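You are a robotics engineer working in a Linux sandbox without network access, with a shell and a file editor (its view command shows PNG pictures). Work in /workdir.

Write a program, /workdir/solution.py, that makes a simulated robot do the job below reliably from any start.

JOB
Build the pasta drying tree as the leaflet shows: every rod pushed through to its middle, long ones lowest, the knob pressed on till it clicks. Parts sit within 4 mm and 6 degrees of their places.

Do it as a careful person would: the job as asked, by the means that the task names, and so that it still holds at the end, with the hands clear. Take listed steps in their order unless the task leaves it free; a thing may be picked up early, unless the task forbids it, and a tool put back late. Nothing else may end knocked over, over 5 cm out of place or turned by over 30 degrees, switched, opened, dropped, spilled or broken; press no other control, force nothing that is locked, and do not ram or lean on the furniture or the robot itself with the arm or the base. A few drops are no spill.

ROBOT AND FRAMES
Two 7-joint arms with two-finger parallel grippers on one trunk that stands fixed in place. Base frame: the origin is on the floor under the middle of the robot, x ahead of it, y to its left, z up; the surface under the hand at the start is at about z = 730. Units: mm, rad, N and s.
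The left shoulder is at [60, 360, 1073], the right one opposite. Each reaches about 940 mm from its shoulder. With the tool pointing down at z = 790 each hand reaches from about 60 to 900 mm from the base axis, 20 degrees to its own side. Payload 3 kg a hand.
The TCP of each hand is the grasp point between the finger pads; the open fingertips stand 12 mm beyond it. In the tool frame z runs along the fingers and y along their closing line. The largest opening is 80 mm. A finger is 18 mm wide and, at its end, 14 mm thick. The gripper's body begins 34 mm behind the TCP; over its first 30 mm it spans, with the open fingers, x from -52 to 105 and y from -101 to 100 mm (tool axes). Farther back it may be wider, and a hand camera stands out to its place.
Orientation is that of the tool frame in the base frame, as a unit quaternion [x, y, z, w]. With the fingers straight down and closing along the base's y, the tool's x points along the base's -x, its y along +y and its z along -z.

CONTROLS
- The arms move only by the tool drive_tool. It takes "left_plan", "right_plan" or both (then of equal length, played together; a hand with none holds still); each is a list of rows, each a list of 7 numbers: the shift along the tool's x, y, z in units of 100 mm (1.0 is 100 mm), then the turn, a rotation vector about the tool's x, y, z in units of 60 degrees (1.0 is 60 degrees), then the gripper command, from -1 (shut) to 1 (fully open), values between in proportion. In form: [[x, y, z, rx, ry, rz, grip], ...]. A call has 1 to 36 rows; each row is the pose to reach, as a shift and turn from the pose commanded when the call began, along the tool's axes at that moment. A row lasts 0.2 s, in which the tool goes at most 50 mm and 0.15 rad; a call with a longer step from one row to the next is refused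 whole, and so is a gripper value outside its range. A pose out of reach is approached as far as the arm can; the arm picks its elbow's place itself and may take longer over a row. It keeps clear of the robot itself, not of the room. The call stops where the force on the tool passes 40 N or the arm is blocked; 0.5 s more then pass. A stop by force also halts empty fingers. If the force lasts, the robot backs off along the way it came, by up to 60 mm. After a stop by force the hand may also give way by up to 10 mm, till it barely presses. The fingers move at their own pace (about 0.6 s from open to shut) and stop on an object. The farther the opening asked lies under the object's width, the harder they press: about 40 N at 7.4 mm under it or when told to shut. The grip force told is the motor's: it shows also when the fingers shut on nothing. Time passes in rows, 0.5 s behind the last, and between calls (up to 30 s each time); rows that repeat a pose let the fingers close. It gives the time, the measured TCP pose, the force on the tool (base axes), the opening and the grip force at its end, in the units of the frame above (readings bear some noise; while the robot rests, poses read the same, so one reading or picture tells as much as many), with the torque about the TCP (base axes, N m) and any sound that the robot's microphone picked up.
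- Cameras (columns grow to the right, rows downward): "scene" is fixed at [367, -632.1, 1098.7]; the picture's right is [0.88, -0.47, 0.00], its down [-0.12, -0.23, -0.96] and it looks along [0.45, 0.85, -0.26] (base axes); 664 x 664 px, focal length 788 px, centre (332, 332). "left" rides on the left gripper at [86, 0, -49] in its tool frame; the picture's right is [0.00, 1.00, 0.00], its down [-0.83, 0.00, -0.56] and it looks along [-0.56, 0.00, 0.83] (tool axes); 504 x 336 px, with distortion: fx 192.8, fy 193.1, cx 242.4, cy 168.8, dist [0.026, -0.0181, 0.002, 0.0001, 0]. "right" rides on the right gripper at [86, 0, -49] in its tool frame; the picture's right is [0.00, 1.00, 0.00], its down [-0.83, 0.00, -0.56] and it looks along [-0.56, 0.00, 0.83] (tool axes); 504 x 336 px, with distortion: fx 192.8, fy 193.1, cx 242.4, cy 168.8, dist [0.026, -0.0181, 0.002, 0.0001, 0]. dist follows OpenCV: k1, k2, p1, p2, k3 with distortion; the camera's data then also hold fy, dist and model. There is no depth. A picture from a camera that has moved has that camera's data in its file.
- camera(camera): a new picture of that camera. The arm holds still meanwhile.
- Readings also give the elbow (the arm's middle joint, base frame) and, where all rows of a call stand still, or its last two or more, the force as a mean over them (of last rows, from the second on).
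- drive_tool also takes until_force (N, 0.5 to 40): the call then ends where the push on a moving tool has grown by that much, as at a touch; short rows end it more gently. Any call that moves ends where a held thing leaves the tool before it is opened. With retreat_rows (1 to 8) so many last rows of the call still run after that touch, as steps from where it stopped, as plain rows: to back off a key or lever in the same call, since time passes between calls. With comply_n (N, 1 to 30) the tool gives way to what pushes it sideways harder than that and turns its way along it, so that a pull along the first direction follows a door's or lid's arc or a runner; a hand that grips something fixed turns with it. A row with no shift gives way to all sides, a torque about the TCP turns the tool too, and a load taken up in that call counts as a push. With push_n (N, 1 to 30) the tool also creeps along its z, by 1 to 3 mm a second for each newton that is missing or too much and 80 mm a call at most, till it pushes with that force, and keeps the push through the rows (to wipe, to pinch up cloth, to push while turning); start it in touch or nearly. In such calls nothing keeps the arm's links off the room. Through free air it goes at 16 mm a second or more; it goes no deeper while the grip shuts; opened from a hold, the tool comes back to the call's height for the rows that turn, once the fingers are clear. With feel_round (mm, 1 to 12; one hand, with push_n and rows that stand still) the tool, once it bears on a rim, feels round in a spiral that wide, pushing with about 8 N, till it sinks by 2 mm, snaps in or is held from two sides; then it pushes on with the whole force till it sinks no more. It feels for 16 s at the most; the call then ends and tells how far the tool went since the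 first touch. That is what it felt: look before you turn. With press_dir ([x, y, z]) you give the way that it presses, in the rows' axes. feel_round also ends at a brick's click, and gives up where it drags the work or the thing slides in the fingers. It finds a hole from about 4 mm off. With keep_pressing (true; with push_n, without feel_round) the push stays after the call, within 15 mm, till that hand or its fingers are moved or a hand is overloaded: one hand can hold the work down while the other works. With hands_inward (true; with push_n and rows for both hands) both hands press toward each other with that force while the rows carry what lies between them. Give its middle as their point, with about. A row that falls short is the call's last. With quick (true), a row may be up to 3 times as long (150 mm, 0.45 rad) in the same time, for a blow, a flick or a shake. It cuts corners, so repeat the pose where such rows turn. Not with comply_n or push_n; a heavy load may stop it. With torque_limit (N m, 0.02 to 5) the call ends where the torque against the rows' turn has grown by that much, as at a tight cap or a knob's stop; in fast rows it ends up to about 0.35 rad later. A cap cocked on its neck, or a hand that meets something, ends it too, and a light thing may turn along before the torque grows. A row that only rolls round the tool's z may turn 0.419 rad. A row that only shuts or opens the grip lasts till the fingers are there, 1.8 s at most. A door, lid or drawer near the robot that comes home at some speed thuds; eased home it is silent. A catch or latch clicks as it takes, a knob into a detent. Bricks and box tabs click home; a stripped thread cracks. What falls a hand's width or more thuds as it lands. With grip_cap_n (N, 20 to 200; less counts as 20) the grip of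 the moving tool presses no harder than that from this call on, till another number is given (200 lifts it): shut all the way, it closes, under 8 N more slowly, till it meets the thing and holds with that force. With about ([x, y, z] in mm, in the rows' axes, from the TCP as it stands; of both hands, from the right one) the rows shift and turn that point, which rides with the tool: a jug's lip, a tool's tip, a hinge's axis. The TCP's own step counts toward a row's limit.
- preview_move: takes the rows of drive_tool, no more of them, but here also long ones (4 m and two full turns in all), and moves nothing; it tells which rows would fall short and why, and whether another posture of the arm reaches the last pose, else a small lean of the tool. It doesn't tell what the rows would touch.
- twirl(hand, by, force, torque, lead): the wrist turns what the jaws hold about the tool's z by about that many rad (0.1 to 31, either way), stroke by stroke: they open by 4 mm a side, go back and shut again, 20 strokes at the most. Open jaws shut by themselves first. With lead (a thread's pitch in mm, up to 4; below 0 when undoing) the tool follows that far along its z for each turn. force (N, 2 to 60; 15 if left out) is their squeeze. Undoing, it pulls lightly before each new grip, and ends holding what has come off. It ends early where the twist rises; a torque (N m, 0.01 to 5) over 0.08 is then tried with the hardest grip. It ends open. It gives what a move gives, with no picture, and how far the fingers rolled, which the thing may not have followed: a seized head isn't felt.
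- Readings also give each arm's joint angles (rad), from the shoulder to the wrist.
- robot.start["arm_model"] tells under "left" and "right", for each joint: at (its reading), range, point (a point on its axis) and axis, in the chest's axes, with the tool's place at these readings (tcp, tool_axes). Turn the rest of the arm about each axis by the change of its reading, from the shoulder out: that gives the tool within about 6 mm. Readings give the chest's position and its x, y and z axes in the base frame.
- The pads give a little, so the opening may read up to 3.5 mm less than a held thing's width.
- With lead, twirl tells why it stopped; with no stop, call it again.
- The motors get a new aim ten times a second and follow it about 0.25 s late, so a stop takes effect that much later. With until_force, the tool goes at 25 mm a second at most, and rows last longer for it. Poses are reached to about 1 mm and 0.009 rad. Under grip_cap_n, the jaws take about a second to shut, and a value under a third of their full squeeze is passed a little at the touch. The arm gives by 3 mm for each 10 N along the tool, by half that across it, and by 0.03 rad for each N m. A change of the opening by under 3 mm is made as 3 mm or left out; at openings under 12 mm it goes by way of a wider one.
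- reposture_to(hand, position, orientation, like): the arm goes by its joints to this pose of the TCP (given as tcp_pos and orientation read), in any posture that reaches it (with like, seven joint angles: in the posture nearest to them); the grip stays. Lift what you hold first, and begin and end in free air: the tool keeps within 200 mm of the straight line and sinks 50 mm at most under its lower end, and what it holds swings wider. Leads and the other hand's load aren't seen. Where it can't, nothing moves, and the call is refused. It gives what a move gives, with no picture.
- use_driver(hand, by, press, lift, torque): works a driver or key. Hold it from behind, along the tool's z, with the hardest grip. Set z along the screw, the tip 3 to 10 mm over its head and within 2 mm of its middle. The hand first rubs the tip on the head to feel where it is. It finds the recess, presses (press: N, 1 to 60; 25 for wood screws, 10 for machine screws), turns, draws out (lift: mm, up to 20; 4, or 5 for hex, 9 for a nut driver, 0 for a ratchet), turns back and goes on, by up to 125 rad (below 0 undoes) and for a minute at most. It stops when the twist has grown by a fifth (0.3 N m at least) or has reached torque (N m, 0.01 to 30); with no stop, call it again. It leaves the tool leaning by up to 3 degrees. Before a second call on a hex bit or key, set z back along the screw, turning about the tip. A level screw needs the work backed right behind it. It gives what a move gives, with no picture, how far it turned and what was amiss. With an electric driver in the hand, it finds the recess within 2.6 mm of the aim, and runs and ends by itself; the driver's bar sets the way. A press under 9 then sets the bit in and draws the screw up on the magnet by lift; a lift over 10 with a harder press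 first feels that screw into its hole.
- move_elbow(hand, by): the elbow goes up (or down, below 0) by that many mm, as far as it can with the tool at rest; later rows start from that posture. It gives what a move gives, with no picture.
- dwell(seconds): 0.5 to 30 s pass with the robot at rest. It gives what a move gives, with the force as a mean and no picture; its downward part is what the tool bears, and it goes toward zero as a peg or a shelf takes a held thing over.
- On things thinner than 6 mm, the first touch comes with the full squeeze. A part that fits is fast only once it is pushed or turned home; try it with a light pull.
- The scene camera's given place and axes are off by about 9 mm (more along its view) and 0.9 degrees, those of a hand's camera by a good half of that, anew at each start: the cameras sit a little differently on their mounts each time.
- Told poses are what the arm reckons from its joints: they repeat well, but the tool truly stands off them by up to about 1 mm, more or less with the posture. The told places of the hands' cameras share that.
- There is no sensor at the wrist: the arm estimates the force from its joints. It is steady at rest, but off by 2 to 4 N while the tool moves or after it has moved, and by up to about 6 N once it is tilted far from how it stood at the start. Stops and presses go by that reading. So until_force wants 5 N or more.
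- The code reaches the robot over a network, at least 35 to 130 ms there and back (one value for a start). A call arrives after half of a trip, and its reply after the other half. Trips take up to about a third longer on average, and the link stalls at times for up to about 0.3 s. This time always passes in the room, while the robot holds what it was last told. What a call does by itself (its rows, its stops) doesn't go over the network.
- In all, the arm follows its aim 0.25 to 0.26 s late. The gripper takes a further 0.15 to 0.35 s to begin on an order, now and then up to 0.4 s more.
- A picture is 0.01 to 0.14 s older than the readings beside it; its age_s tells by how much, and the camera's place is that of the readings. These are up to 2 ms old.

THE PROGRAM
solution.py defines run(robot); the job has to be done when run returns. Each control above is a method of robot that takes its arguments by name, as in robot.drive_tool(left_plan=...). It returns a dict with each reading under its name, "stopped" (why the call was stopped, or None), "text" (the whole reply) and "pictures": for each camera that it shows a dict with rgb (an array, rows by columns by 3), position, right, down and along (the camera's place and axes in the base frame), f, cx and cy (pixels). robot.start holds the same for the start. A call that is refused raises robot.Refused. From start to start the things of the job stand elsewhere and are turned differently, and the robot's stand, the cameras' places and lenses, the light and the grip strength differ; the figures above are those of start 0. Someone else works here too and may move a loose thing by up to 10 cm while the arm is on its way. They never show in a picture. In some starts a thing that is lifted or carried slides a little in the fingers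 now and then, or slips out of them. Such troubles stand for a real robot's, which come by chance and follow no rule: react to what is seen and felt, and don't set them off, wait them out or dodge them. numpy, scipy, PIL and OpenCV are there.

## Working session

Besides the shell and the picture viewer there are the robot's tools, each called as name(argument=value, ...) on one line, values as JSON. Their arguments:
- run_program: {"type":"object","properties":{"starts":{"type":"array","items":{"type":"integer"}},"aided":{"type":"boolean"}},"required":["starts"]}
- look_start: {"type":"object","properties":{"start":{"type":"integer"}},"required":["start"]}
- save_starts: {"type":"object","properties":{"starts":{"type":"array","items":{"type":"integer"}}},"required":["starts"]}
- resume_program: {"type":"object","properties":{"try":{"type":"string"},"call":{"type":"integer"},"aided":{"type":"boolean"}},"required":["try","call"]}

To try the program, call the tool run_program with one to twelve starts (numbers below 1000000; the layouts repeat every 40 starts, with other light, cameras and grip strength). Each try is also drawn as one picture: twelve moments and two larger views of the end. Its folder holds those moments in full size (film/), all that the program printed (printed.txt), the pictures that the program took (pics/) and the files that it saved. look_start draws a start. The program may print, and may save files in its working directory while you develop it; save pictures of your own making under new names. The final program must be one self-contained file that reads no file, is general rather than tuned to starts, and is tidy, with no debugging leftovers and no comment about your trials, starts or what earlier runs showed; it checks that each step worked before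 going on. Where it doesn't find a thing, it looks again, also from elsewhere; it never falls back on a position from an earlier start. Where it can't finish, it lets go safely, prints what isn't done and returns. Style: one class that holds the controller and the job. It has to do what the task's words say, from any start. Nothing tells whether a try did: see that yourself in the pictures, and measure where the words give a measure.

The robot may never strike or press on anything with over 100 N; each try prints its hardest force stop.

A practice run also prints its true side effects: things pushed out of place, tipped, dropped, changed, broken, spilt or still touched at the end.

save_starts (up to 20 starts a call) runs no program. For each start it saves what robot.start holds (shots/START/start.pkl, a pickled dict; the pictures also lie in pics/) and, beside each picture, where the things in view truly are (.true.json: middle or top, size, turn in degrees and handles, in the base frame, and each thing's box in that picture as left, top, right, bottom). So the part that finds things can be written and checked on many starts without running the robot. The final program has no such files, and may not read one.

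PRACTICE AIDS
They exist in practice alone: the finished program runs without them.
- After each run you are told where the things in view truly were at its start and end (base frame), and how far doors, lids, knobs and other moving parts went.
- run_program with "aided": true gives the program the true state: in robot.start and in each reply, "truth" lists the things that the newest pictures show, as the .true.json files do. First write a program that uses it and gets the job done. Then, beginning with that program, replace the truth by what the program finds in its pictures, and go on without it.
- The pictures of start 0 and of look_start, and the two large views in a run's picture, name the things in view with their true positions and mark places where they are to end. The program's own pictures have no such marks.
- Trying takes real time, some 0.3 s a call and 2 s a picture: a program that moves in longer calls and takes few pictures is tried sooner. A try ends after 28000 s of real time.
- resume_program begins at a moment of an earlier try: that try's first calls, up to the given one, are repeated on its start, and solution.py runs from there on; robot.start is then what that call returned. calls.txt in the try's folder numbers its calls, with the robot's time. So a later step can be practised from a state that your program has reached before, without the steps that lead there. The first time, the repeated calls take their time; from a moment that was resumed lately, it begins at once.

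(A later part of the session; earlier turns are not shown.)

run_program(starts=[350,351,352,353,354,355,356,357,358,359], aided=true)

```text
start 350: the program ran to its end; ended at 914 s after 724 calls; force stops 0; side effects: none; picture: runs/049_start350/film.png
truly, at the start (base frame, mm): marble foot middle [749.0, 91.0, 757.0], turned -91.0 degrees; drying tree post middle [854.0, 107.0, 758.0], turned -163.0 degrees; long drying rod middle [747.0, -184.0, 759.0], turned -1.0 degrees; long drying rod middle [748.0, -64.0, 759.0], turned -1.0 degrees; medium drying rod middle [746.0, -264.0, 759.0], turned -1.0 degrees; medium drying rod middle [747.0, -144.0, 759.0], turned -1.0 degrees; short drying rod middle [748.0, -104.0, 759.0], turned -1.0 degrees; short drying rod middle [746.0, -224.0, 759.0], turned -1.0 degrees; top knob middle [677.0, 293.0, 757.0], turned 61.0 degrees; black work board middle [749.0, 81.0, 746.0], turned -91.0 degrees
truly, at the end (base frame, mm): marble foot middle [750.0, 91.0, 757.0], turned -91.0 degrees; drying tree post middle [750.0, 91.0, 871.0], turned 89.0 degrees; long drying rod middle [750.0, 90.0, 851.0], turned 89.0 degrees; long drying rod middle [749.0, 91.0, 873.0], turned -4.0 degrees; medium drying rod middle [749.0, 90.0, 895.0], turned 89.0 degrees; medium drying rod middle [750.0, 91.0, 917.0], turned -1.0 degrees; short drying rod middle [750.0, 90.0, 939.0], turned 89.0 degrees; short drying rod middle [750.0, 91.0, 961.0], turned -1.0 degrees; top knob middle [750.0, 91.0, 1003.0], turned 104.0 degrees
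Setback: the post part did not come up; looking again.
Setback: the green part did not come up; looking again.
Setback: the red part did not come up; looking again.
Setback: the red part has turned too far in the fingers; looking again.
Setback: the left arm stopped on its way: stopped (left hand): the held thing left the tool; the commanded pose is now the measured one; looking again.
The drying tree is built.

start 351: the program ran to its end; ended at 510 s after 520 calls; force stops 0; side effects: none; picture: runs/049_start351/film.png
truly, at the start (base frame, mm): marble foot middle [743.0, 68.0, 757.0], turned -93.0 degrees; drying tree post middle [852.0, 96.0, 758.0], turned 7.0 degrees; long drying rod middle [727.0, -206.0, 759.0], turned -3.0 degrees; long drying rod middle [734.0, -87.0, 759.0], turned -3.0 degrees; medium drying rod middle [722.0, -286.0, 759.0], turned -3.0 degrees; medium drying rod middle [729.0, -166.0, 759.0], turned -3.0 degrees; short drying rod middle [732.0, -127.0, 759.0], turned -3.0 degrees; short drying rod middle [725.0, -246.0, 759.0], turned -3.0 degrees; top knob middle [677.0, 357.0, 757.0], turned 60.0 degrees; black work board middle [742.0, 58.0, 746.0], turned -93.0 degrees
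truly, at the end (base frame, mm): marble foot middle [743.0, 73.0, 757.0], turned -93.0 degrees; drying tree post middle [743.0, 73.0, 871.0], turned 87.0 degrees; long drying rod middle [744.0, 72.0, 873.0], turned -3.0 degrees; long drying rod middle [743.0, 73.0, 851.0], turned 87.0 degrees; medium drying rod middle [743.0, 73.0, 895.0], turned 87.0 degrees; medium drying rod middle [743.0, 72.0, 917.0], turned -3.0 degrees; short drying rod middle [743.0, 72.0, 961.0], turned -3.0 degrees; short drying rod middle [743.0, 73.0, 939.0], turned 87.0 degrees; top knob middle [743.0, 73.0, 1003.0], turned 107.0 degrees
The drying tree is built.

start 352: the program ran to its end; ended at 679 s after 652 calls; force stops 0; side effects: none; picture: runs/049_start352/film.png
truly, at the start (base frame, mm): marble foot middle [749.0, 59.0, 757.0], turned -91.0 degrees; drying tree post middle [807.0, 323.0, 758.0], turned -139.0 degrees; long drying rod middle [746.0, -216.0, 759.0], turned -1.0 degrees; long drying rod middle [747.0, -96.0, 759.0], turned -1.0 degrees; medium drying rod middle [745.0, -296.0, 759.0], turned -1.0 degrees; medium drying rod middle [746.0, -176.0, 759.0], turned -1.0 degrees; short drying rod middle [747.0, -136.0, 759.0], turned -1.0 degrees; short drying rod middle [746.0, -256.0, 759.0], turned -1.0 degrees; top knob middle [674.0, 215.0, 757.0], turned -79.0 degrees; black work board middle [749.0, 49.0, 746.0], turned -91.0 degrees
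truly, at the end (base frame, mm): marble foot middle [783.0, 60.0, 757.0], turned -90.0 degrees; drying tree post middle [782.0, 60.0, 871.0], turned 90.0 degrees; long drying rod middle [783.0, 60.0, 851.0], turned 90.0 degrees; long drying rod middle [782.0, 59.0, 873.0], turned 0.0 degrees; medium drying rod middle [782.0, 59.0, 895.0], turned 89.0 degrees; medium drying rod middle [784.0, 60.0, 917.0], turned 0.0 degrees; short drying rod middle [782.0, 59.0, 939.0], turned 90.0 degrees; short drying rod middle [782.0, 61.0, 961.0], turned 0.0 degrees; top knob middle [782.0, 60.0, 1003.0], turned 84.0 degrees
Setback: the fingers missed the red part; looking again.
The drying tree is built.

start 353: the program ran to its end; ended at 768 s after 681 calls; force stops 0; side effects: none; picture: runs/049_start353/film.png
truly, at the start (base frame, mm): marble foot middle [729.0, 104.0, 757.0], turned -86.0 degrees; drying tree post middle [834.0, 223.0, 758.0], turned -158.0 degrees; long drying rod middle [749.0, -170.0, 759.0], turned 4.0 degrees; long drying rod middle [740.0, -50.0, 759.0], turned 4.0 degrees; medium drying rod middle [755.0, -250.0, 759.0], turned 4.0 degrees; medium drying rod middle [746.0, -130.0, 759.0], turned 4.0 degrees; short drying rod middle [743.0, -90.0, 759.0], turned 4.0 degrees; short drying rod middle [752.0, -210.0, 759.0], turned 4.0 degrees; top knob middle [630.0, 267.0, 757.0], turned 6.0 degrees; black work board middle [730.0, 94.0, 746.0], turned -86.0 degrees
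truly, at the end (base frame, mm): marble foot middle [729.0, 105.0, 757.0], turned -86.0 degrees; drying tree post middle [729.0, 105.0, 871.0], turned 94.0 degrees; long drying rod middle [728.0, 104.0, 873.0], turned 4.0 degrees; long drying rod middle [729.0, 104.0, 851.0], turned 94.0 degrees; medium drying rod middle [729.0, 105.0, 895.0], turned 94.0 degrees; medium drying rod middle [730.0, 104.0, 917.0], turned 4.0 degrees; short drying rod middle [730.0, 104.0, 961.0], turned 5.0 degrees; short drying rod middle [730.0, 105.0, 939.0], turned 94.0 degrees; top knob middle [729.0, 105.0, 1003.0], turned -148.0 degrees
Setback: the post or the part for it is not where it should be; looking again.
Setback: the red part did not come up; looking again.
Setback: the red part has slid to the fingertips; looking again.
The drying tree is built.

start 354: the program ran to its end; ended at 675 s after 660 calls; force stops 0; side effects: none; picture: runs/049_start354/film.png
truly, at the start (base frame, mm): marble foot middle [721.0, 185.0, 757.0], turned -93.0 degrees; drying tree post middle [782.0, 507.0, 758.0], turned -81.0 degrees; long drying rod middle [704.0, -89.0, 759.0], turned -3.0 degrees; long drying rod middle [711.0, 30.0, 759.0], turned -3.0 degrees; medium drying rod middle [699.0, -169.0, 759.0], turned -3.0 degrees; medium drying rod middle [706.0, -50.0, 759.0], turned -3.0 degrees; short drying rod middle [709.0, -10.0, 759.0], turned -3.0 degrees; short drying rod middle [702.0, -129.0, 759.0], turned -3.0 degrees; top knob middle [630.0, 485.0, 757.0], turned -26.0 degrees; black work board middle [720.0, 175.0, 746.0], turned -93.0 degrees
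truly, at the end (base frame, mm): marble foot middle [723.0, 185.0, 757.0], turned -94.0 degrees; drying tree post middle [723.0, 185.0, 871.0], turned 86.0 degrees; long drying rod middle [722.0, 185.0, 873.0], turned -4.0 degrees; long drying rod middle [722.0, 185.0, 851.0], turned 87.0 degrees; medium drying rod middle [722.0, 187.0, 895.0], turned 86.0 degrees; medium drying rod middle [723.0, 185.0, 917.0], turned -3.0 degrees; short drying rod middle [723.0, 185.0, 961.0], turned -3.0 degrees; short drying rod middle [722.0, 185.0, 939.0], turned 86.0 degrees; top knob middle [723.0, 185.0, 1003.0], turned 72.0 degrees
Setback: the left arm stopped on its way: stopped (left hand): the held thing left the tool; the commanded pose is now the measured one; looking again.
Setback: the green part has been moved; looking again.
The drying tree is built.

start 355: the program ran to its end; ended at 603 s after 535 calls; force stops 0; side effects: none; picture: runs/049_start355/film.png
truly, at the start (base frame, mm): marble foot middle [755.0, 225.0, 757.0], turned -91.0 degrees; drying tree post middle [875.0, 390.0, 758.0], turned 26.0 degrees; long drying rod middle [751.0, -50.0, 759.0], turned -1.0 degrees; long drying rod middle [753.0, 70.0, 759.0], turned -1.0 degrees; medium drying rod middle [750.0, -130.0, 759.0], turned -1.0 degrees; medium drying rod middle [751.0, -10.0, 759.0], turned -1.0 degrees; short drying rod middle [752.0, 30.0, 759.0], turned -1.0 degrees; short drying rod middle [750.0, -90.0, 759.0], turned -1.0 degrees; top knob middle [747.0, 567.0, 757.0], turned -169.0 degrees; black work board middle [754.0, 215.0, 746.0], turned -91.0 degrees
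truly, at the end (base frame, mm): marble foot middle [755.0, 225.0, 757.0], turned -91.0 degrees; drying tree post middle [755.0, 225.0, 871.0], turned 89.0 degrees; long drying rod middle [754.0, 225.0, 873.0], turned -1.0 degrees; long drying rod middle [755.0, 225.0, 851.0], turned 89.0 degrees; medium drying rod middle [755.0, 226.0, 895.0], turned 89.0 degrees; medium drying rod middle [755.0, 225.0, 917.0], turned -1.0 degrees; short drying rod middle [755.0, 225.0, 961.0], turned -1.0 degrees; short drying rod middle [755.0, 226.0, 939.0], turned 89.0 degrees; top knob middle [755.0, 225.0, 1003.0], turned 67.0 degrees
Setback: dropped; looking again.
The drying tree is built.

start 356: the program ran to its end; ended at 684 s after 574 calls; force stops 0; side effects: none; picture: runs/049_start356/film.png
truly, at the start (base frame, mm): marble foot middle [727.0, 211.0, 757.0], turned -86.0 degrees; drying tree post middle [718.0, 567.0, 758.0], turned 83.0 degrees; long drying rod middle [748.0, -64.0, 759.0], turned 4.0 degrees; long drying rod middle [739.0, 56.0, 759.0], turned 4.0 degrees; medium drying rod middle [754.0, -143.0, 759.0], turned 4.0 degrees; medium drying rod middle [745.0, -24.0, 759.0], turned 4.0 degrees; short drying rod middle [742.0, 16.0, 759.0], turned 4.0 degrees; short drying rod middle [751.0, -103.0, 759.0], turned 4.0 degrees; top knob middle [618.0, 176.0, 757.0], turned -154.0 degrees; black work board middle [728.0, 201.0, 746.0], turned -86.0 degrees
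truly, at the end (base frame, mm): marble foot middle [727.0, 211.0, 757.0], turned -86.0 degrees; drying tree post middle [727.0, 211.0, 871.0], turned 94.0 degrees; long drying rod middle [727.0, 211.0, 873.0], turned 4.0 degrees; long drying rod middle [728.0, 211.0, 851.0], turned 94.0 degrees; medium drying rod middle [727.0, 210.0, 895.0], turned 94.0 degrees; medium drying rod middle [727.0, 211.0, 917.0], turned 4.0 degrees; short drying rod middle [726.0, 210.0, 961.0], turned 4.0 degrees; short drying rod middle [727.0, 212.0, 939.0], turned 94.0 degrees; top knob middle [727.0, 211.0, 1003.0], turned 84.0 degrees
Setback: dropped; looking again.
Setback: the knob part has been moved; looking again.
The drying tree is built.

start 357: the program ran to its end; ended at 641 s after 580 calls; force stops 0; side effects: none; picture: runs/049_start357/film.png
truly, at the start (base frame, mm): marble foot middle [730.0, 165.0, 757.0], turned -90.0 degrees; drying tree post middle [855.0, 147.0, 758.0], turned -169.0 degrees; long drying rod middle [732.0, -110.0, 759.0], turned 0.0 degrees; long drying rod middle [731.0, 10.0, 759.0], turned 0.0 degrees; medium drying rod middle [733.0, -190.0, 759.0], turned 0.0 degrees; medium drying rod middle [732.0, -70.0, 759.0], turned 0.0 degrees; short drying rod middle [731.0, -30.0, 759.0], turned 0.0 degrees; short drying rod middle [732.0, -150.0, 759.0], turned 0.0 degrees; top knob middle [668.0, 489.0, 757.0], turned 94.0 degrees; black work board middle [730.0, 155.0, 746.0], turned -90.0 degrees
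truly, at the end (base frame, mm): marble foot middle [730.0, 165.0, 757.0], turned -90.0 degrees; drying tree post middle [730.0, 165.0, 871.0], turned 90.0 degrees; long drying rod middle [729.0, 165.0, 873.0], turned 0.0 degrees; long drying rod middle [730.0, 164.0, 851.0], turned 90.0 degrees; medium drying rod middle [730.0, 166.0, 895.0], turned 90.0 degrees; medium drying rod middle [730.0, 165.0, 917.0], turned 0.0 degrees; short drying rod middle [730.0, 165.0, 961.0], turned 0.0 degrees; short drying rod middle [729.0, 165.0, 939.0], turned 90.0 degrees; top knob middle [730.0, 165.0, 1003.0], turned 104.0 degrees
Setback: the green part did not come up; looking again.
The drying tree is built.

start 358: the program ran to its end; ended at 619 s after 560 calls; force stops 0; side effects: none; picture: runs/049_start358/film.png
truly, at the start (base frame, mm): marble foot middle [725.0, 84.0, 757.0], turned -94.0 degrees; drying tree post middle [779.0, 342.0, 758.0], turned -117.0 degrees; long drying rod middle [706.0, -190.0, 759.0], turned -4.0 degrees; long drying rod middle [714.0, -71.0, 759.0], turned -4.0 degrees; medium drying rod middle [700.0, -270.0, 759.0], turned -4.0 degrees; medium drying rod middle [709.0, -150.0, 759.0], turned -4.0 degrees; short drying rod middle [711.0, -111.0, 759.0], turned -4.0 degrees; short drying rod middle [703.0, -230.0, 759.0], turned -4.0 degrees; top knob middle [616.0, 243.0, 757.0], turned -169.0 degrees; black work board middle [724.0, 74.0, 746.0], turned -94.0 degrees
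truly, at the end (base frame, mm): marble foot middle [725.0, 84.0, 757.0], turned -94.0 degrees; drying tree post middle [725.0, 84.0, 871.0], turned 86.0 degrees; long drying rod middle [725.0, 84.0, 873.0], turned -4.0 degrees; long drying rod middle [725.0, 84.0, 851.0], turned 86.0 degrees; medium drying rod middle [724.0, 84.0, 917.0], turned -4.0 degrees; medium drying rod middle [725.0, 84.0, 895.0], turned 86.0 degrees; short drying rod middle [725.0, 84.0, 961.0], turned -4.0 degrees; short drying rod middle [725.0, 84.0, 939.0], turned 86.0 degrees; top knob middle [725.0, 84.0, 1003.0], turned 99.0 degrees
Setback: the left arm stopped on its way: stopped (left hand): the held thing left the tool; the commanded pose is now the measured one; looking again.
Setback: dropped; looking again.
The drying tree is built.

start 359: the program ran to its end; ended at 1636 s after 1034 calls; force stops 0; side effects: pt rod3 on the floor; picture: runs/049_start359/film.png
truly, at the start (base frame, mm): marble foot middle [729.0, 75.0, 757.0], turned -93.0 degrees; drying tree post middle [819.0, 211.0, 758.0], turned 87.0 degrees; long drying rod middle [715.0, -200.0, 759.0], turned -3.0 degrees; long drying rod middle [721.0, -80.0, 759.0], turned -3.0 degrees; medium drying rod middle [710.0, -279.0, 759.0], turned -3.0 degrees; medium drying rod middle [717.0, -160.0, 759.0], turned -3.0 degrees; short drying rod middle [719.0, -120.0, 759.0], turned -3.0 degrees; short drying rod middle [712.0, -240.0, 759.0], turned -3.0 degrees; top knob middle [681.0, 429.0, 757.0], turned 12.0 degrees; black work board middle [729.0, 65.0, 746.0], turned -93.0 degrees
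truly, at the end (base frame, mm): marble foot middle [731.0, 101.0, 757.0], turned -96.0 degrees; drying tree post middle [731.0, 101.0, 871.0], turned 84.0 degrees; long drying rod middle [731.0, 102.0, 851.0], turned 83.0 degrees; long drying rod middle [731.0, 100.0, 873.0], turned -6.0 degrees; medium drying rod middle [732.0, 101.0, 895.0], turned 84.0 degrees; medium drying rod middle [289.0, -124.0, 5.0], turned -157.0 degrees; short drying rod middle [719.0, -120.0, 759.0], turned -3.0 degrees; short drying rod middle [712.0, -239.0, 759.0], turned -3.0 degrees; top knob middle [693.0, 427.0, 757.0], turned -59.0 degrees
Setback: the post part has been moved; looking again.
Setback: dropped; looking again.
Setback: the green part does not go into its hole; looking again.
Setback: the green part does not go into its hole; looking again.
Setback: the green part has been moved; looking again.
Setback: dropped; looking again.
Setback: the yellow part is not to be seen; looking again.
Setback: the yellow part is not to be seen; looking again.
Setback: the yellow part is not to be seen; looking again.
Setback: the yellow part is not to be seen; looking again.
Setback: the yellow part is not to be seen; looking again.
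Setback: the yellow part is not to be seen; looking again.
Setback: the yellow part is not to be seen; looking again.
Not done: a yellow rod into bore 4; a red rod into bore 5; a red rod into bore 6; the knob onto the post
```

```bash
cd /workdir/dev; : > extra.py
```

```text
(no output)
```

```bash
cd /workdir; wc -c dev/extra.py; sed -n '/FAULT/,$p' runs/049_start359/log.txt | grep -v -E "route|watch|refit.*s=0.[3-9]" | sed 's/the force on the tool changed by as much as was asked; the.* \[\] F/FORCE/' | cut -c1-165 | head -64
```

```text
0 dev/extra.py
 196.2 FAULT ('drop', 1) [ 719.9 -100.5  852.2]
 198.9 SETBACK dropped ['do2', 'do', 'enter', 'approach', 'travel', 'through2']
 237.4  refit#34 green  s=0.18 n=505 moved [-6.1 -2.4  0.8] [1.  3.9 0. ]
 237.4 SURVEY 11s [('foot', 729, 75, 772), ('leaflet', 992, 127, 730), ('post', 729, 75, 872), ('green', 714, -199, 760), ('green', 719, -101, 774), ('yellow', 716, 
 237.4 plan knob left at27 tilt10 cam+1 lean15 op49 c2.8 1s at [691.2 426.2 759.2]
 237.4 DO a green rod into bore 1
 237.4 plan green right at83 tilt15 cam+1 lean-0 op28 c1.2 0s at [ 631.1 -194.5  762.5]
 237.4 plan green right at83 tilt15 cam+1 lean1 op28 c1.6 0s at [ 715.1 -183.6  773.3]
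 258.0  took w 8.9 err [0.  0.6 0.4]
 270.9  refit#38 green held s=0.26 n=170 moved [ 1.3  0.2 -1.8] [0.2 0.2 0. ]
 270.9  meas#38 out=171.6 tip [-0.3 -0.7] ang=0.56 s 0.14/80 0.35/90 0.00/0 0.53/177 0.45/30 0.00/0 base [729.   74.2 852.7] F [-0.2  0.7 -1.2]
 274.0  meas#39 out=152.1 tip [0.9 0.5] ang=0.23 s 0.14/89 0.38/90 0.00/0 0.52/177 0.37/26 0.00/0 base [729.1  74.1 852.6] F [-2.3 -2.7 -0.6]
 275.3  meas#40 out=152.2 tip [0.9 0.4] ang=0.20 s 0.15/89 0.38/90 0.00/0 0.52/177 0.36/26 0.00/0 base [729.1  74.1 852.6] F [-2.3 -2.7 -0.7]
 277.2  drive right False stopped in row 3 (right hand): FORCE [-2.1  0.6 -0.3] left 6.2 w 9.0 []
 277.2  meas#41 out=147.3 tip [ 0.6 -0.4] ang=0.29 s 0.15/87 0.36/90 0.00/0 0.52/177 0.30/25 0.00/0 base [729.1  77.4 852.7] F [-2.1  0.6 -0.3]
 282.1  meas#43 out=168.4 tip [-21.  -5.] ang=4.98 s 0.45/102 0.44/78 0.45/75 0.54/276 0.32/40 0.43/29 base [729.4  77.9 852.7] F [-0.8  0.6  0.3]
 285.7  meas#44 out=151.9 tip [1. 0.] ang=0.31 s 0.46/88 0.43/78 0.39/68 0.55/276 0.29/43 0.46/29 base [729.4  77.9 852.7] F [ 0.2 -0.4  0.1]
 287.5  drive right False stopped in row 3 (right hand): FORCE [-1.8  0.6 -1.4] left 12.5 w 9.0 []
 287.5  meas#45 out=153.8 tip [ 0.6 -0.3] ang=1.05 s 0.47/90 0.42/79 0.41/67 0.53/276 0.32/43 0.44/31 base [729.4  80.7 852.8] F [-1.8  0.6 -1.4]
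 292.3  meas#47 out=164.9 tip [-0.9 -1.8] ang=0.21 s 0.46/104 0.43/78 0.29/13 0.53/139 0.23/46 0.41/19 base [729.4  80.7 852.8] F [ 0.5 -1.3 -1.5]
 295.5  meas#48 out=152.8 tip [0.1 1.4] ang=0.41 s 0.45/105 0.41/77 0.27/9 0.53/139 0.27/42 0.44/20 base [729.4  80.8 852.8] F [-0.5 -2.   0.6]
 297.3  drive right False stopped in row 3 (right hand): FORCE [-1.7 -0.6  1.1] left 12.4 w 9.0 []
 297.3  meas#49 out=152.9 tip [0.6 0.9] ang=0.50 s 0.44/105 0.42/78 0.25/9 0.53/144 0.21/44 0.42/19 base [729.3  83.3 852.8] F [-1.7 -0.6  1.1]
 298.7 SETBACK the green part does not go into its hole ['do2', 'do', 'enter']
 303.5 LAY DOWN
 312.4  drive right False stopped in row 6 (right hand): FORCE [-0.6 -0.6 -0.5] left 4.1 w 9.0 []
 354.2  refit#57 green  s=0.10 n=544 moved [ 0.8  1.1 -2.3] [3.4 1.  0. ]
 354.2 SURVEY 11s [('foot', 730, 85, 772), ('leaflet', 992, 127, 730), ('post', 729, 85, 872), ('green', 713, -199, 760), ('green', 682, -76, 774), ('yellow', 716, -
 354.2 plan knob left at27 tilt10 cam+1 lean15 op49 c2.8 0s at [694.3 426.8 759. ]
 354.2 DO a green rod into bore 1
 354.2 plan green right at91 tilt15 cam+1 lean-0 op28 c3.1 1s at [ 622.3 -193.   762.7]
 354.2 plan green right at102 tilt15 cam+1 lean1 op28 c6.2 1s at [ 649.9 -173.4  779.1]
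 375.8  took w 9.0 err [-0.1  0.3 -0.3]
 388.9  meas#61 out=174.7 tip [-0.5  1.9] ang=1.03 s 0.44/108 0.49/90 0.17/22 0.49/153 0.55/40 0.41/17 base [729.4  83.8 852.9] F [0.2 0.8 0. ]
 391.9  meas#62 out=152.5 tip [ 0.9 -0.2] ang=0.40 s 0.43/107 0.45/90 0.23/12 0.48/153 0.53/36 0.41/17 base [729.5  83.7 852.8] F [-0.2 -0.4 -0.2]
 393.1  meas#63 out=152.4 tip [ 1.  -0.1] ang=0.36 s 0.44/107 0.46/90 0.24/12 0.50/152 0.53/36 0.41/17 base [729.5  83.6 852.8] F [-0.7  0.3 -0.6]
 395.0  drive right False stopped in row 3 (right hand): FORCE [ 0.5 -1.6 -0.4] left 3.3 w 9.0 []
 395.0  meas#64 out=142.4 tip [ 1.3 -0.3] ang=1.39 s 0.40/98 0.47/86 0.17/8 0.52/163 0.47/36 0.42/20 base [729.4  84.9 852.9] F [ 0.5 -1.6 -0.4]
 396.4  meas#65 out=142.1 tip [ 1.  -0.5] ang=1.55 s 0.41/98 0.46/85 0.13/4 0.51/173 0.46/36 0.45/23 base [729.8  91.8 853. ] F [-1.6 -5.8 -0.4]
 405.0  meas#67 out=167.3 tip [-2.7  0.1] ang=1.27 s 0.44/98 0.49/90 0.40/83 0.55/275 0.42/40 0.53/40 base [729.9  89.9 852.9] F [0.  0.2 0.2]
 408.1  meas#68 out=152.5 tip [-0.8 -0.1] ang=0.21 s 0.44/91 0.47/90 0.38/76 0.53/275 0.37/38 0.53/40 base [729.8  89.9 852.8] F [ 0.4  0.7 -0.7]
 409.9  meas#69 out=141.4 tip [-0.1 -0.1] ang=2.08 s 0.43/86 0.47/86 0.40/68 0.53/280 0.30/37 0.52/43 base [729.8  92.8 853. ] F [-0.9 -2.  -1.2]
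 411.3  meas#70 out=141.1 tip [ 0.4 -0.8] ang=1.98 s 0.42/86 0.48/86 0.39/65 0.54/282 0.34/28 0.50/38 base [730.3  98.  853.1] F [ 0.2 -6.2  2. ]
 420.8  meas#72 out=168.2 tip [-0.1 -0.2] ang=0.53 s 0.45/107 0.49/90 0.22/21 0.51/148 0.46/38 0.46/17 base [730.4  95.1 852.9] F [ 1.8  0.3 -0.3]
 423.9  meas#73 out=152.3 tip [-0.6  0.2] ang=0.13 s 0.44/106 0.49/90 0.21/14 0.50/148 0.37/38 0.47/19 base [730.3  95.2 852.8] F [-0.2 -0.3  0.6]
 425.6  meas#74 out=139.6 tip [-0.2 -0.8] ang=0.11 s 0.40/96 0.48/85 0.23/10 0.49/149 0.28/37 0.47/17 base [730.3  95.4 852.9] F [-1.5 -3.3 -0.6]
 426.8  meas#75 out=139.2 tip [ 0.1 -0.8] ang=0.16 s 0.40/96 0.48/85 0.21/9 0.52/158 0.28/36 0.44/18 base [730.7  99.6 852.9] F [-1.3 -6.6  1.6]
 429.0 SETBACK the green part does not go into its hole ['do2', 'do', 'enter']
 433.5 LAY DOWN
 442.1  drive right False stopped in row 6 (right hand): FORCE [ 0.4 -1.1  1.1] left 2.5 w 9.0 []
 484.4 SURVEY 10s [('foot', 731, 101, 772), ('leaflet', 992, 127, 730), ('post', 731, 101, 872), ('green', 713, -199, 760), ('green', 689, -63, 774), ('yellow', 716,
 484.4 plan knob left at27 tilt10 cam+1 lean15 op49 c2.8 0s at [697.5 428.  759.1]
 484.4 DO a green rod into bore 1
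 484.4 plan green right at83 tilt15 cam+1 lean-0 op20 c4.7 1s at [ 630.5 -192.9  762.6]
 484.4 plan green left at67 tilt6 cam+1 lean29 op28 c7.1 2s at [697.6   3.  781.7]
 506.2  took w 9.0 err [-0.5 -0.1  0. ]
 518.9  meas#87 out=174.7 tip [-1.4 -0.3] ang=0.69 s 0.49/76 0.54/91 0.03/3 0.56/176 0.55/41 0.00/0 base [730.9 100.3 852.6] F [-0.6  0.1 -1.1]
 521.8  meas#88 out=151.9 tip [0.7 0.4] ang=0.23 s 0.47/86 0.50/91 0.12/3 0.54/176 0.58/36 0.00/0 base [730.8 100.2 852.6] F [-1.2 -0.8 -0.7]
 523.0  meas#89 out=151.8 tip [0.7 0.5] ang=0.25 s 0.47/86 0.51/91 0.09/3 0.52/176 0.58/36 0.00/0 base [730.9 100.1 852.6] F [-0.8 -0.8 -1.4]
 524.6  meas#90 out=137.8 tip [0.7 0.1] ang=0.29 s 0.42/79 0.52/86 0.00/0 0.53/176 0.57/34 0.00/0 base [730.9 100.2 852.6] F [ 0.1 -0.7 -0.3]
 525.8  meas#91 out=131.3 tip [1.2 0.2] ang=0.48 s 0.39/77 0.52/86 0.00/0 0.52/176 0.57/30 0.00/0 base [730.9 100.3 852.6] F [-1.1  0.1 -0.2]
 527.7  meas#92 out=107.8 tip [1.5 0.6] ang=0.69 s 0.37/74 0.49/84 0.00/0 0.51/176 0.58/22 0.00/0 base [731.  100.3 852.6] F [-0.8 -0.3  0.1]
 530.1  meas#93 out=71.9 tip [-0.4 -0.3] ang=0.29 s 0.44/89 0.48/78 0.00/0 0.51/176 0.55/19 0.00/0 base [730.9 100.5 852.6] F [-1.5 -1.1 -1.2]
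 532.6  meas#94 out=35.3 tip [-0.1 -0. ] ang=0.44 s 0.52/99 0.45/73 0.00/0 0.51/176 0.46/17 0.00/0 base [730.7 100.6 852.6] F [-2.2 -1.3 -0.5]
```

```bash
cd /workdir; ls; ls dev; cat dev/extra.py; wc -l dev/p*.py
```

```text
__pycache__
dev
pics
runs
shots
solution.py
start0
__pycache__
bak
build.sh
devtruth.py
e1.py
e2.py
e3.py
e4.py
e5.py
e6.py
ed.py
exp1.py
extra.py
extra_faults.py
geo.py
hooks.py
kin.py
lay.py
lg.sh
mont.py
p1_base.py
p2_vision.py
p3_motion.py
p4_look.py
p5_plan.py
p6_job.py
probe.py
rc.py
rd.py
scan.sh
t1.py
t10.py
t11.py
t12.py
t13.py
t14.py
t15.py
t16.py
t17.py
t18.py
t19.py
t2.py
t20.py
t21.py
t22.py
t23.py
t24.py
t25.py
t26.py
t27.py
t28.py
t29.py
t3.py
t30.py
t31.py
t32.py
t33.py
t34.py
t35.py
t36.py
t37.py
t38.py
t39.py
t4.py
t40.py
t41.py
t42.py
t43.py
t44.py
t45.py
t46.py
t47.py
t48.py
t5.py
t6.py
t7.py
t8.py
t9.py
v
vis.py
   485 dev/p1_base.py
   551 dev/p2_vision.py
   276 dev/p3_motion.py
   193 dev/p4_look.py
    91 dev/p5_plan.py
   337 dev/p6_job.py
    33 dev/probe.py
  1966 total
```

```bash
cd /workdir; cat dev/p6_job.py
```

```text
    # ------------------------------------------------------------ handling parts

    def holds(self, arm, kind):
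        low, high = GRIP_WIDTH[kind]
        return low < arm.width < high

    def take(self, plan):
        """Grasps a part as planned, following it with the hand's camera on the way down."""
        arm, part, grip = plan.arm, plan.part, plan.grasp.pose
        part.pose = plan.turned
        self.set_jaws(arm, plan.grasp.opening)
        self.approach(arm, plan)
        trust = 0.15 if part.kind == "post" else 0.04  # From close by, the post's ends are hard to tell apart.
        for back in (HOVER / 2, 0):
            views = self.look(arm.side, self.other(arm).side, "scene")
            score = max(refit(views, part, RESTING, self.parts, trust), support(views[:1], part, self.parts)[0])
            distance, angle = apart(part.pose @ grip, plan.tools[1])
            if score < SEEN[part.kind] or distance > 12 or angle > 0.25:
                raise Setback(f"the {part.kind} part has been moved")
            goal = part.pose @ grip @ pose(-back * Z)
            arrived = self.line(arm, goal, 10, until_force=20 if part.kind == "post" else 12)
            if not arrived and apart(arm.tool, goal)[0] > 5:
                plan.grasp.cost += 3
                raise Setback(f"the hand did not get down to the {part.kind} part")
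        self.set_jaws(arm, 0)
        if not self.holds(arm, part.kind):
            plan.grasp.cost += 3
            raise Setback(f"the fingers missed the {part.kind} part")
        part.pose, part.hand, arm.held, arm.origin = inv(grip), arm, part, arm.aim
        loosened(part)

    def see_held(self, part):
        """Sees how a rod or the post sits in the fingers."""
        before = part.pose
        if part.kind != "knob" and refit(self.look(*CAMERAS), part, FREE, self.parts) < SEEN[part.kind]:
            part.pose = before

    def lift(self, plan):
        """Lifts what the hand has grasped; a rod that then hangs at the fingertips is put back."""
        arm, part = plan.arm, plan.part
        way = (plan.tools[2] - plan.tools[1])[:3, 3]
        if not self.line(arm, shifted(arm.aim, way), 12) or not self.holds(arm, part.kind):
            raise Setback(f"the {part.kind} part did not come up")
        self.see_held(part)
        if part.kind in ROD_LENGTH and bite(part.pose) < min(bite(inv(plan.grasp.pose)) - 2, 4.5):
            self.line(arm, arm.origin, 10, until_force=6)
            self.let_go(arm)
            raise Setback(f"the {part.kind} part has slid to the fingertips")

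    def let_go(self, arm):
        if arm.held is not None:
            arm.held.pose = arm.tool @ arm.held.pose
            arm.held.hand = arm.held = None
        self.set_jaws(arm, max(arm.width + 18, arm.opening, 28))
        self.withdraw(arm)

    def plan_held(self, arm, seats):
        blocks = self.obstacles(arm, [self.other(arm)])
        return self.plan_placing(arm, inv(arm.held.pose), arm.width + 18, seats, blocks)[0]

    def lay_down(self, arm, seats=None):
        """Lays the held part on one of the seats; else on a free place of the board, or a rod where it came from."""
        origin = arm.origin @ arm.held.pose
        back = new_seat(shifted(origin, 12 * Z), shifted(origin, LIFT * Z), 12 * (arm.held.kind not in ROD_LENGTH))
        plan = self.plan_held(arm, seats or [back, *self.resting_seats(arm.held)])
        if plan is None:
            raise Setback(f"there is no place to lay the {arm.held.kind} part down")
        self.approach(arm, plan)
        self.line(arm, shifted(plan.tools[1], -15 * Z), 10, until_force=6)
        self.let_go(arm)

    def move_over(self, part):
        """Lays a part where it can be grasped better."""
        seats = self.resting_seats(part)
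        plan, _ = self.plan_picking(part, seats)
        if plan is None:
            raise Setback(f"no hand can get at the {part.kind} part")
        self.take(plan)
        self.lift(plan)
        self.lay_down(plan.arm, seats)
        refit(self.look(*CAMERAS), part, FREE, self.parts)

    def align(self, step, arm, seat, out, earlier=()):
        """Steers the held part into line with its hole, about so far out. Gives the way out and how far out it is."""
        part = arm.held
        lead = pose(-Z * {"post": TENON_LENGTH, "knob": 0}.get(step.kind, min(out, step.depth - POST_HALF)))
        for trial in range(6):
            # Most of the tool's error is new with each move, so the part is reckoned from near the aim.
            now = between(arm.aim, arm.tool, 0.3) @ inv(arm.tool) @ self.measure(step, part, trial == 0, earlier)
            if step.kind in ROD_LENGTH and out > step.depth and bite(part.pose) < 2.5:
                raise Setback(f"the {part.kind} part has slid to the fingertips")
            goal = self.find(step.base).pose @ seat
            if step.kind in ROUND:  # A rod has to go in level even where the post leans.
                goal = frame(goal[:3, 3], goal[:3, 2] * (1, 1, step.kind == "knob"), now[:3, 0])
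            goal = goal @ pose(out * Z)
            miss = step_of(inv(goal @ lead) @ now @ lead)
            slack = 0.5 + 0.3 * trial
            aside, askew = np.linalg.norm(miss[:2]), np.linalg.norm(miss[3:]) / (4 if step.kind == "knob" else 1)
            if aside < slack and askew < slack * DEG and abs(miss[2]) < 3:
                return goal[:3, 2], out + miss[2]
            tool = between(now, goal, 0.7 if trial > 1 else 1) @ inv(now) @ arm.aim
            path = self.sweep(arm, arm.q, [tool, shifted(tool, -out * goal[:3, 2])])
            blocks = self.obstacles(arm, [self.other(arm)])
            if path is None or self.room(arm, path, hand_balls(arm.width), blocks).min() < 0:
                raise Setback(f"the {part.kind} part has turned too far in the fingers")
            if not self.line(arm, tool, 8, until_force=10):
                raise Setback(f"the hand stopped on its way to the {step.base}")
        raise Setback(f"the {part.kind} part does not come into line")

    def slide(self, step, arm, axis, out, goal):
        """Slides the held part along the axis from so far out to the goal. Gives how far out it then is."""
        before = self.find("foot").pose
        self.line(arm, shifted(arm.aim, (goal - out) * axis), 6, until_force=7 if step.kind in ROD_LENGTH else 12)
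        out = self.standing_out(step, arm, axis)
        self.shoved += (self.find("foot").pose - before)[:2, 3]
        return out

    def feel_in(self, step, arm, axis):
        """Feels round for the hole with a held part that bears on its rim. Gives how far out it then is."""
        self.drive(arm, [arm.aim] * 2, push_n=10, feel_round=3, press_dir=(-axis @ arm.aim[:3, :3]).tolist())
        arm.aim = arm.tool
        return self.standing_out(step, arm, axis)

    def standing_out(self, step, arm, axis):
        if not self.holds(arm, step.kind):
            raise Setback(f"the {step.kind} part has slipped out")
        now = self.measure(step, arm.held)
        return (now - self.find(step.base).pose @ step.place)[:3, 3] @ axis

    def enter(self, step, arm):
        """Brings the held part a little way into its hole. Gives its seat, the way out and how far out it is."""
        plan = self.plan_held(arm, self.seats_for(step, arm.held))
        if plan is None:
            raise Setback(f"the {step.kind} part can't be put in with this grasp")
        seat = inv(self.find(step.base).pose) @ plan.seat.pose
        inside = step.depth - (10 if step.kind in ROD_LENGTH else 4.5)
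        self.approach(arm, plan)
        self.watch(step, arm)
        for trial in range(3):
            earlier = []
            if trial or step.kind == "knob":
                earlier = self.look(self.other(arm).side)
                self.watch(step, arm, anew=True)
            axis, out = self.align(step, arm, seat, step.depth + 6, earlier)
            clear = arm.aim
            try:
                out = self.slide(step, arm, axis, out, step.depth - 8)
                if step.kind == "post" and out > step.depth - 6:
                    out = self.feel_in(step, arm, axis)
                elif inside < out < step.depth - 1.5:  # The post gives within its play before a part slides.
                    out = self.slide(step, arm, axis, out, min(out - 6, inside - 2))
                if out < inside:
                    return seat, axis, out
            except Setback:
                self.line(arm, shifted(clear, 10 * axis), 6)
                raise
            self.line(arm, shifted(clear, 10 * axis), 6)
            arm.aim = arm.tool
        raise Setback(f"the {step.kind} part does not go into its hole")

    def push_home(self, step, arm, seat, axis, out):
        """Pushes a part that has entered its hole to its place, and the knob on till it clicks."""
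        if step.kind == "knob":
            self.line(arm, shifted(arm.aim, -out * axis), 3)
            for _ in range(7):
                if self.clicked or arm.force @ axis > 28 or not self.line(arm, shifted(arm.aim, -3 * axis), 3):
                    break
            self.line(arm, shifted(arm.aim, max((arm.tool - arm.aim)[:3, 3] @ axis - 2, 0) * axis), 5)
            return
        beyond, stroke, halts = 2.0 * (step.kind == "post"), 24, 0
        while abs(out) > 0.8 + beyond / 4 and halts < 3:
            goal = np.sign(out) * max(abs(out) - stroke, -beyond)
            before, out = out, self.slide(step, arm, axis, out, goal)
            jammed = abs(out - goal) > 4
            askew = misfit(step, self.find(step.base).pose, self.place_of(arm.held))[2] > 2.5 * DEG
            stroke, halts = 10 if jammed else min(2 * stroke, 36), halts + (jammed or abs(before) < 4)
            if jammed or askew and abs(out) > 4:  # A part that is askew jams and shoves the foot along.
                axis, out = self.align(step, arm, seat, out)

    def press_knob(self, knob):
        """Presses on the knob's tip with shut fingers."""
        tip = apply(knob.pose, KNOB_OUTLINE[-1, 0] * Z)
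        ends = [(frame(tip, -Z, way) @ turn(Y, lean), lean) for way in ring(8) for lean in (0, 0.2, 0.4)]
        seats = [new_seat(end, shifted(end, 30 * Z), lean / 0.2) for end, lean in ends]
        options = [(self.plan_placing(arm, pose(-12 * Z), 0, seats, self.obstacles(arm, (knob, self.other(arm)))), arm)
                   for arm in self.arms.values()]
        (plan, _), arm = min(options, key=lambda option: option[0][1])
        if plan is None:
            raise Setback("no hand can press on the knob")
        self.set_jaws(arm, 0)
        self.approach(arm, plan)
        stopped = not self.line(arm, shifted(plan.tools[1], -25 * Z), 3, until_force=34)
        self.clicked |= stopped and apart(arm.tool, plan.tools[1])[0] < 8 or arm.force[2] > 30
        self.line(arm, shifted(arm.aim, 50 * Z), 10)

    # ------------------------------------------------------------ the job

    def part_in(self, step):
        """The resting part that is in this step's hole, and how far it stands out."""
        for base, part in itertools.product(self.parts, repeat=2):
            if (base.kind, part.kind) == (step.base, step.kind) and base.hand is None and part.hand is None:
                out, aside, angle = misfit(step, base.pose, part.pose)
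                if abs(out) < step.depth - 2 and aside < 8 and angle < 14 * DEG:
                    return part, out
        return None, np.inf

    def seated(self):
        return [part for part, _ in map(self.part_in, STEPS) if part is not None]

    def is_done(self, step):
        return abs(self.part_in(step)[1]) < 2.8 and (self.clicked or step.kind != "knob")

    def fetch(self, step):
        """Lifts a loose part for a step in a grasp that suits its place. Gives the plan."""
        for arm in self.arms.values():
            if arm.held is not None:
                self.lay_down(arm)
        loose = [part for part in self.parts if part.kind == step.kind and not among(part, self.seated())]
        if not loose:
            raise Setback(f"the {step.kind} part is not to be seen")
        for _ in range(3):
            options = [self.plan_picking(part, self.seats_for(step, part)) for part in loose]
            plan, _ = min(options, key=lambda option: option[1])
            if plan is not None:
                self.take(plan)
                self.lift(plan)
                return plan
            self.move_over(loose[0])
        raise Setback(f"the {step.kind} part can't be grasped")

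    def knob_is_free(self, knob):
        """Whether a hand will still get at the knob with ease once the post and the rods are in."""
        resting, foot = self.parts, self.find("foot").pose
        self.parts = [part for part in resting if part.kind not in ("post", *ROD_LENGTH)]
        self.parts += [new_part(step.kind, foot @ step.place) for step in STEPS[:-1]]
        plan, _ = self.plan_picking(knob, self.seats_for(STEPS[-1], knob), limit=6.5)
        self.parts = resting
        return plan is not None

    def free_knob(self):
        """Moves the knob aside if the tree would be in its way."""
        knob = next((part for part in self.parts if part.kind == "knob"), None)
        if knob and not self.part_in(STEPS[-1])[0] and all(arm.held is None for arm in self.arms.values()):
            while self.knob_moves < 4 and not self.knob_is_free(knob):
                self.knob_moves += 1
                self.move_over(knob)

    def do(self, step):
        """Does one step, or mends it where the part is in its hole but not home."""
        part, out = self.part_in(step)
        if part is None:
            self.clicked &= step.kind != "knob"
            plan = self.fetch(step)
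            arm = plan.arm
            try:
                seat, axis, out = self.enter(step, arm)
            except Setback:
                for choice in (arm, plan.grasp):
                    choice.cost += 1.5 * self.holds(arm, step.kind)
                raise
            arm.cost = self.other(arm).cost = 0.0
        elif step.kind == "knob":
            return self.press_knob(part)
        else:
            base = self.find(step.base).pose
            plan, _ = self.plan_picking(part, shift=-out * (base @ step.place)[:3, 2])
            if plan is None:
                raise Setback(f"no hand can get at the {step.kind} part")
            arm, seat = plan.arm, nearest(step.place @ symmetries(step.kind), inv(base) @ plan.turned)
            self.take(plan)
        held = arm.held
        try:
            if part is not None:
                self.watch(step, arm)
                now = self.measure(step, held, True)
                axis, out = self.align(step, arm, seat, (inv(self.find(step.base).pose @ seat) @ now)[2, 3])
            self.push_home(step, arm, seat, axis, out)
        finally:
            self.let_go(arm)
        self.measure(step, held)

    def recover(self):
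        """After a setback: an empty hand opens and draws back, and a loaded one lays its part down."""
        for arm in sorted(self.arms.values(), key=lambda arm: arm.held is not None):
            self.set_jaws(arm, arm.opening)
            if arm.held is not None and self.holds(arm, arm.held.kind):
                if arm.held.kind == "post":  # It may have slid into its socket.
                    self.line(arm, shifted(arm.aim, (TENON_LENGTH + 10) * Z), 10)
                self.see_held(arm.held)
                with contextlib.suppress(Setback):
                    self.lay_down(arm)
                self.set_jaws(arm, arm.opening)
                if arm.held is None or self.holds(arm, arm.held.kind):
                    continue
            self.let_go(arm)

    def run(self):
        best, stalls = -1, 0
        for attempt in range(30):
            try:
                self.survey(attempt)
                if all(map(self.is_done, STEPS)):
                    break
                if not self.is_done(STEPS[1]):
                    self.free_knob()
                for step in STEPS:
                    for _ in range(3):
                        if not self.is_done(step):
                            self.do(step)
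                    if not self.is_done(step):
                        raise Setback(f"{step.name} did not work")
            except Setback as setback:
                print(f"Setback: {setback}; looking again.")
                self.recover()
            done = sum(map(self.is_done, STEPS))
            best, stalls = max(best, done), (stalls + 1) * (done <= best)
            if stalls == 7 or np.linalg.norm(self.shoved) > 45:
                break
        self.finish()

    def finish(self):
        """Lowers and lets go what is still held, takes the hands clear and tells what is not done."""
        for arm in self.arms.values():
            if arm.held is not None:
                self.line(arm, shifted(arm.aim, (TABLE_Z - arm.aim[2, 3]) * Z), 10, until_force=6)
                self.let_go(arm)
            try:
                self.park(arm)
            except Setback as setback:
                print(f"While clearing the hands: {setback}.")
        undone = [step.name for step in STEPS if not self.is_done(step)]
        print("Not done: " + "; ".join(undone) if undone else "The drying tree is built.")


def run(robot):
    PastaTree(robot).run()
```

```bash
cd /workdir/dev; python3 rd.py 049_start359 1 44 45; ls ../runs/049_start359 ../runs/049_start359/film
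```

```text
../runs/049_start359:
calls.txt
dump2.pkl
film
film.png
log.txt
pics
printed.txt
solution.py

../runs/049_start359/film:
00_0s.png
01_372s.png
02_523s.png
03_627s.png
04_664s.png
05_682s.png
06_820s.png
07_945s.png
08_1084s.png
09_1309s.png
10_1472s.png
11_1636s.png
```

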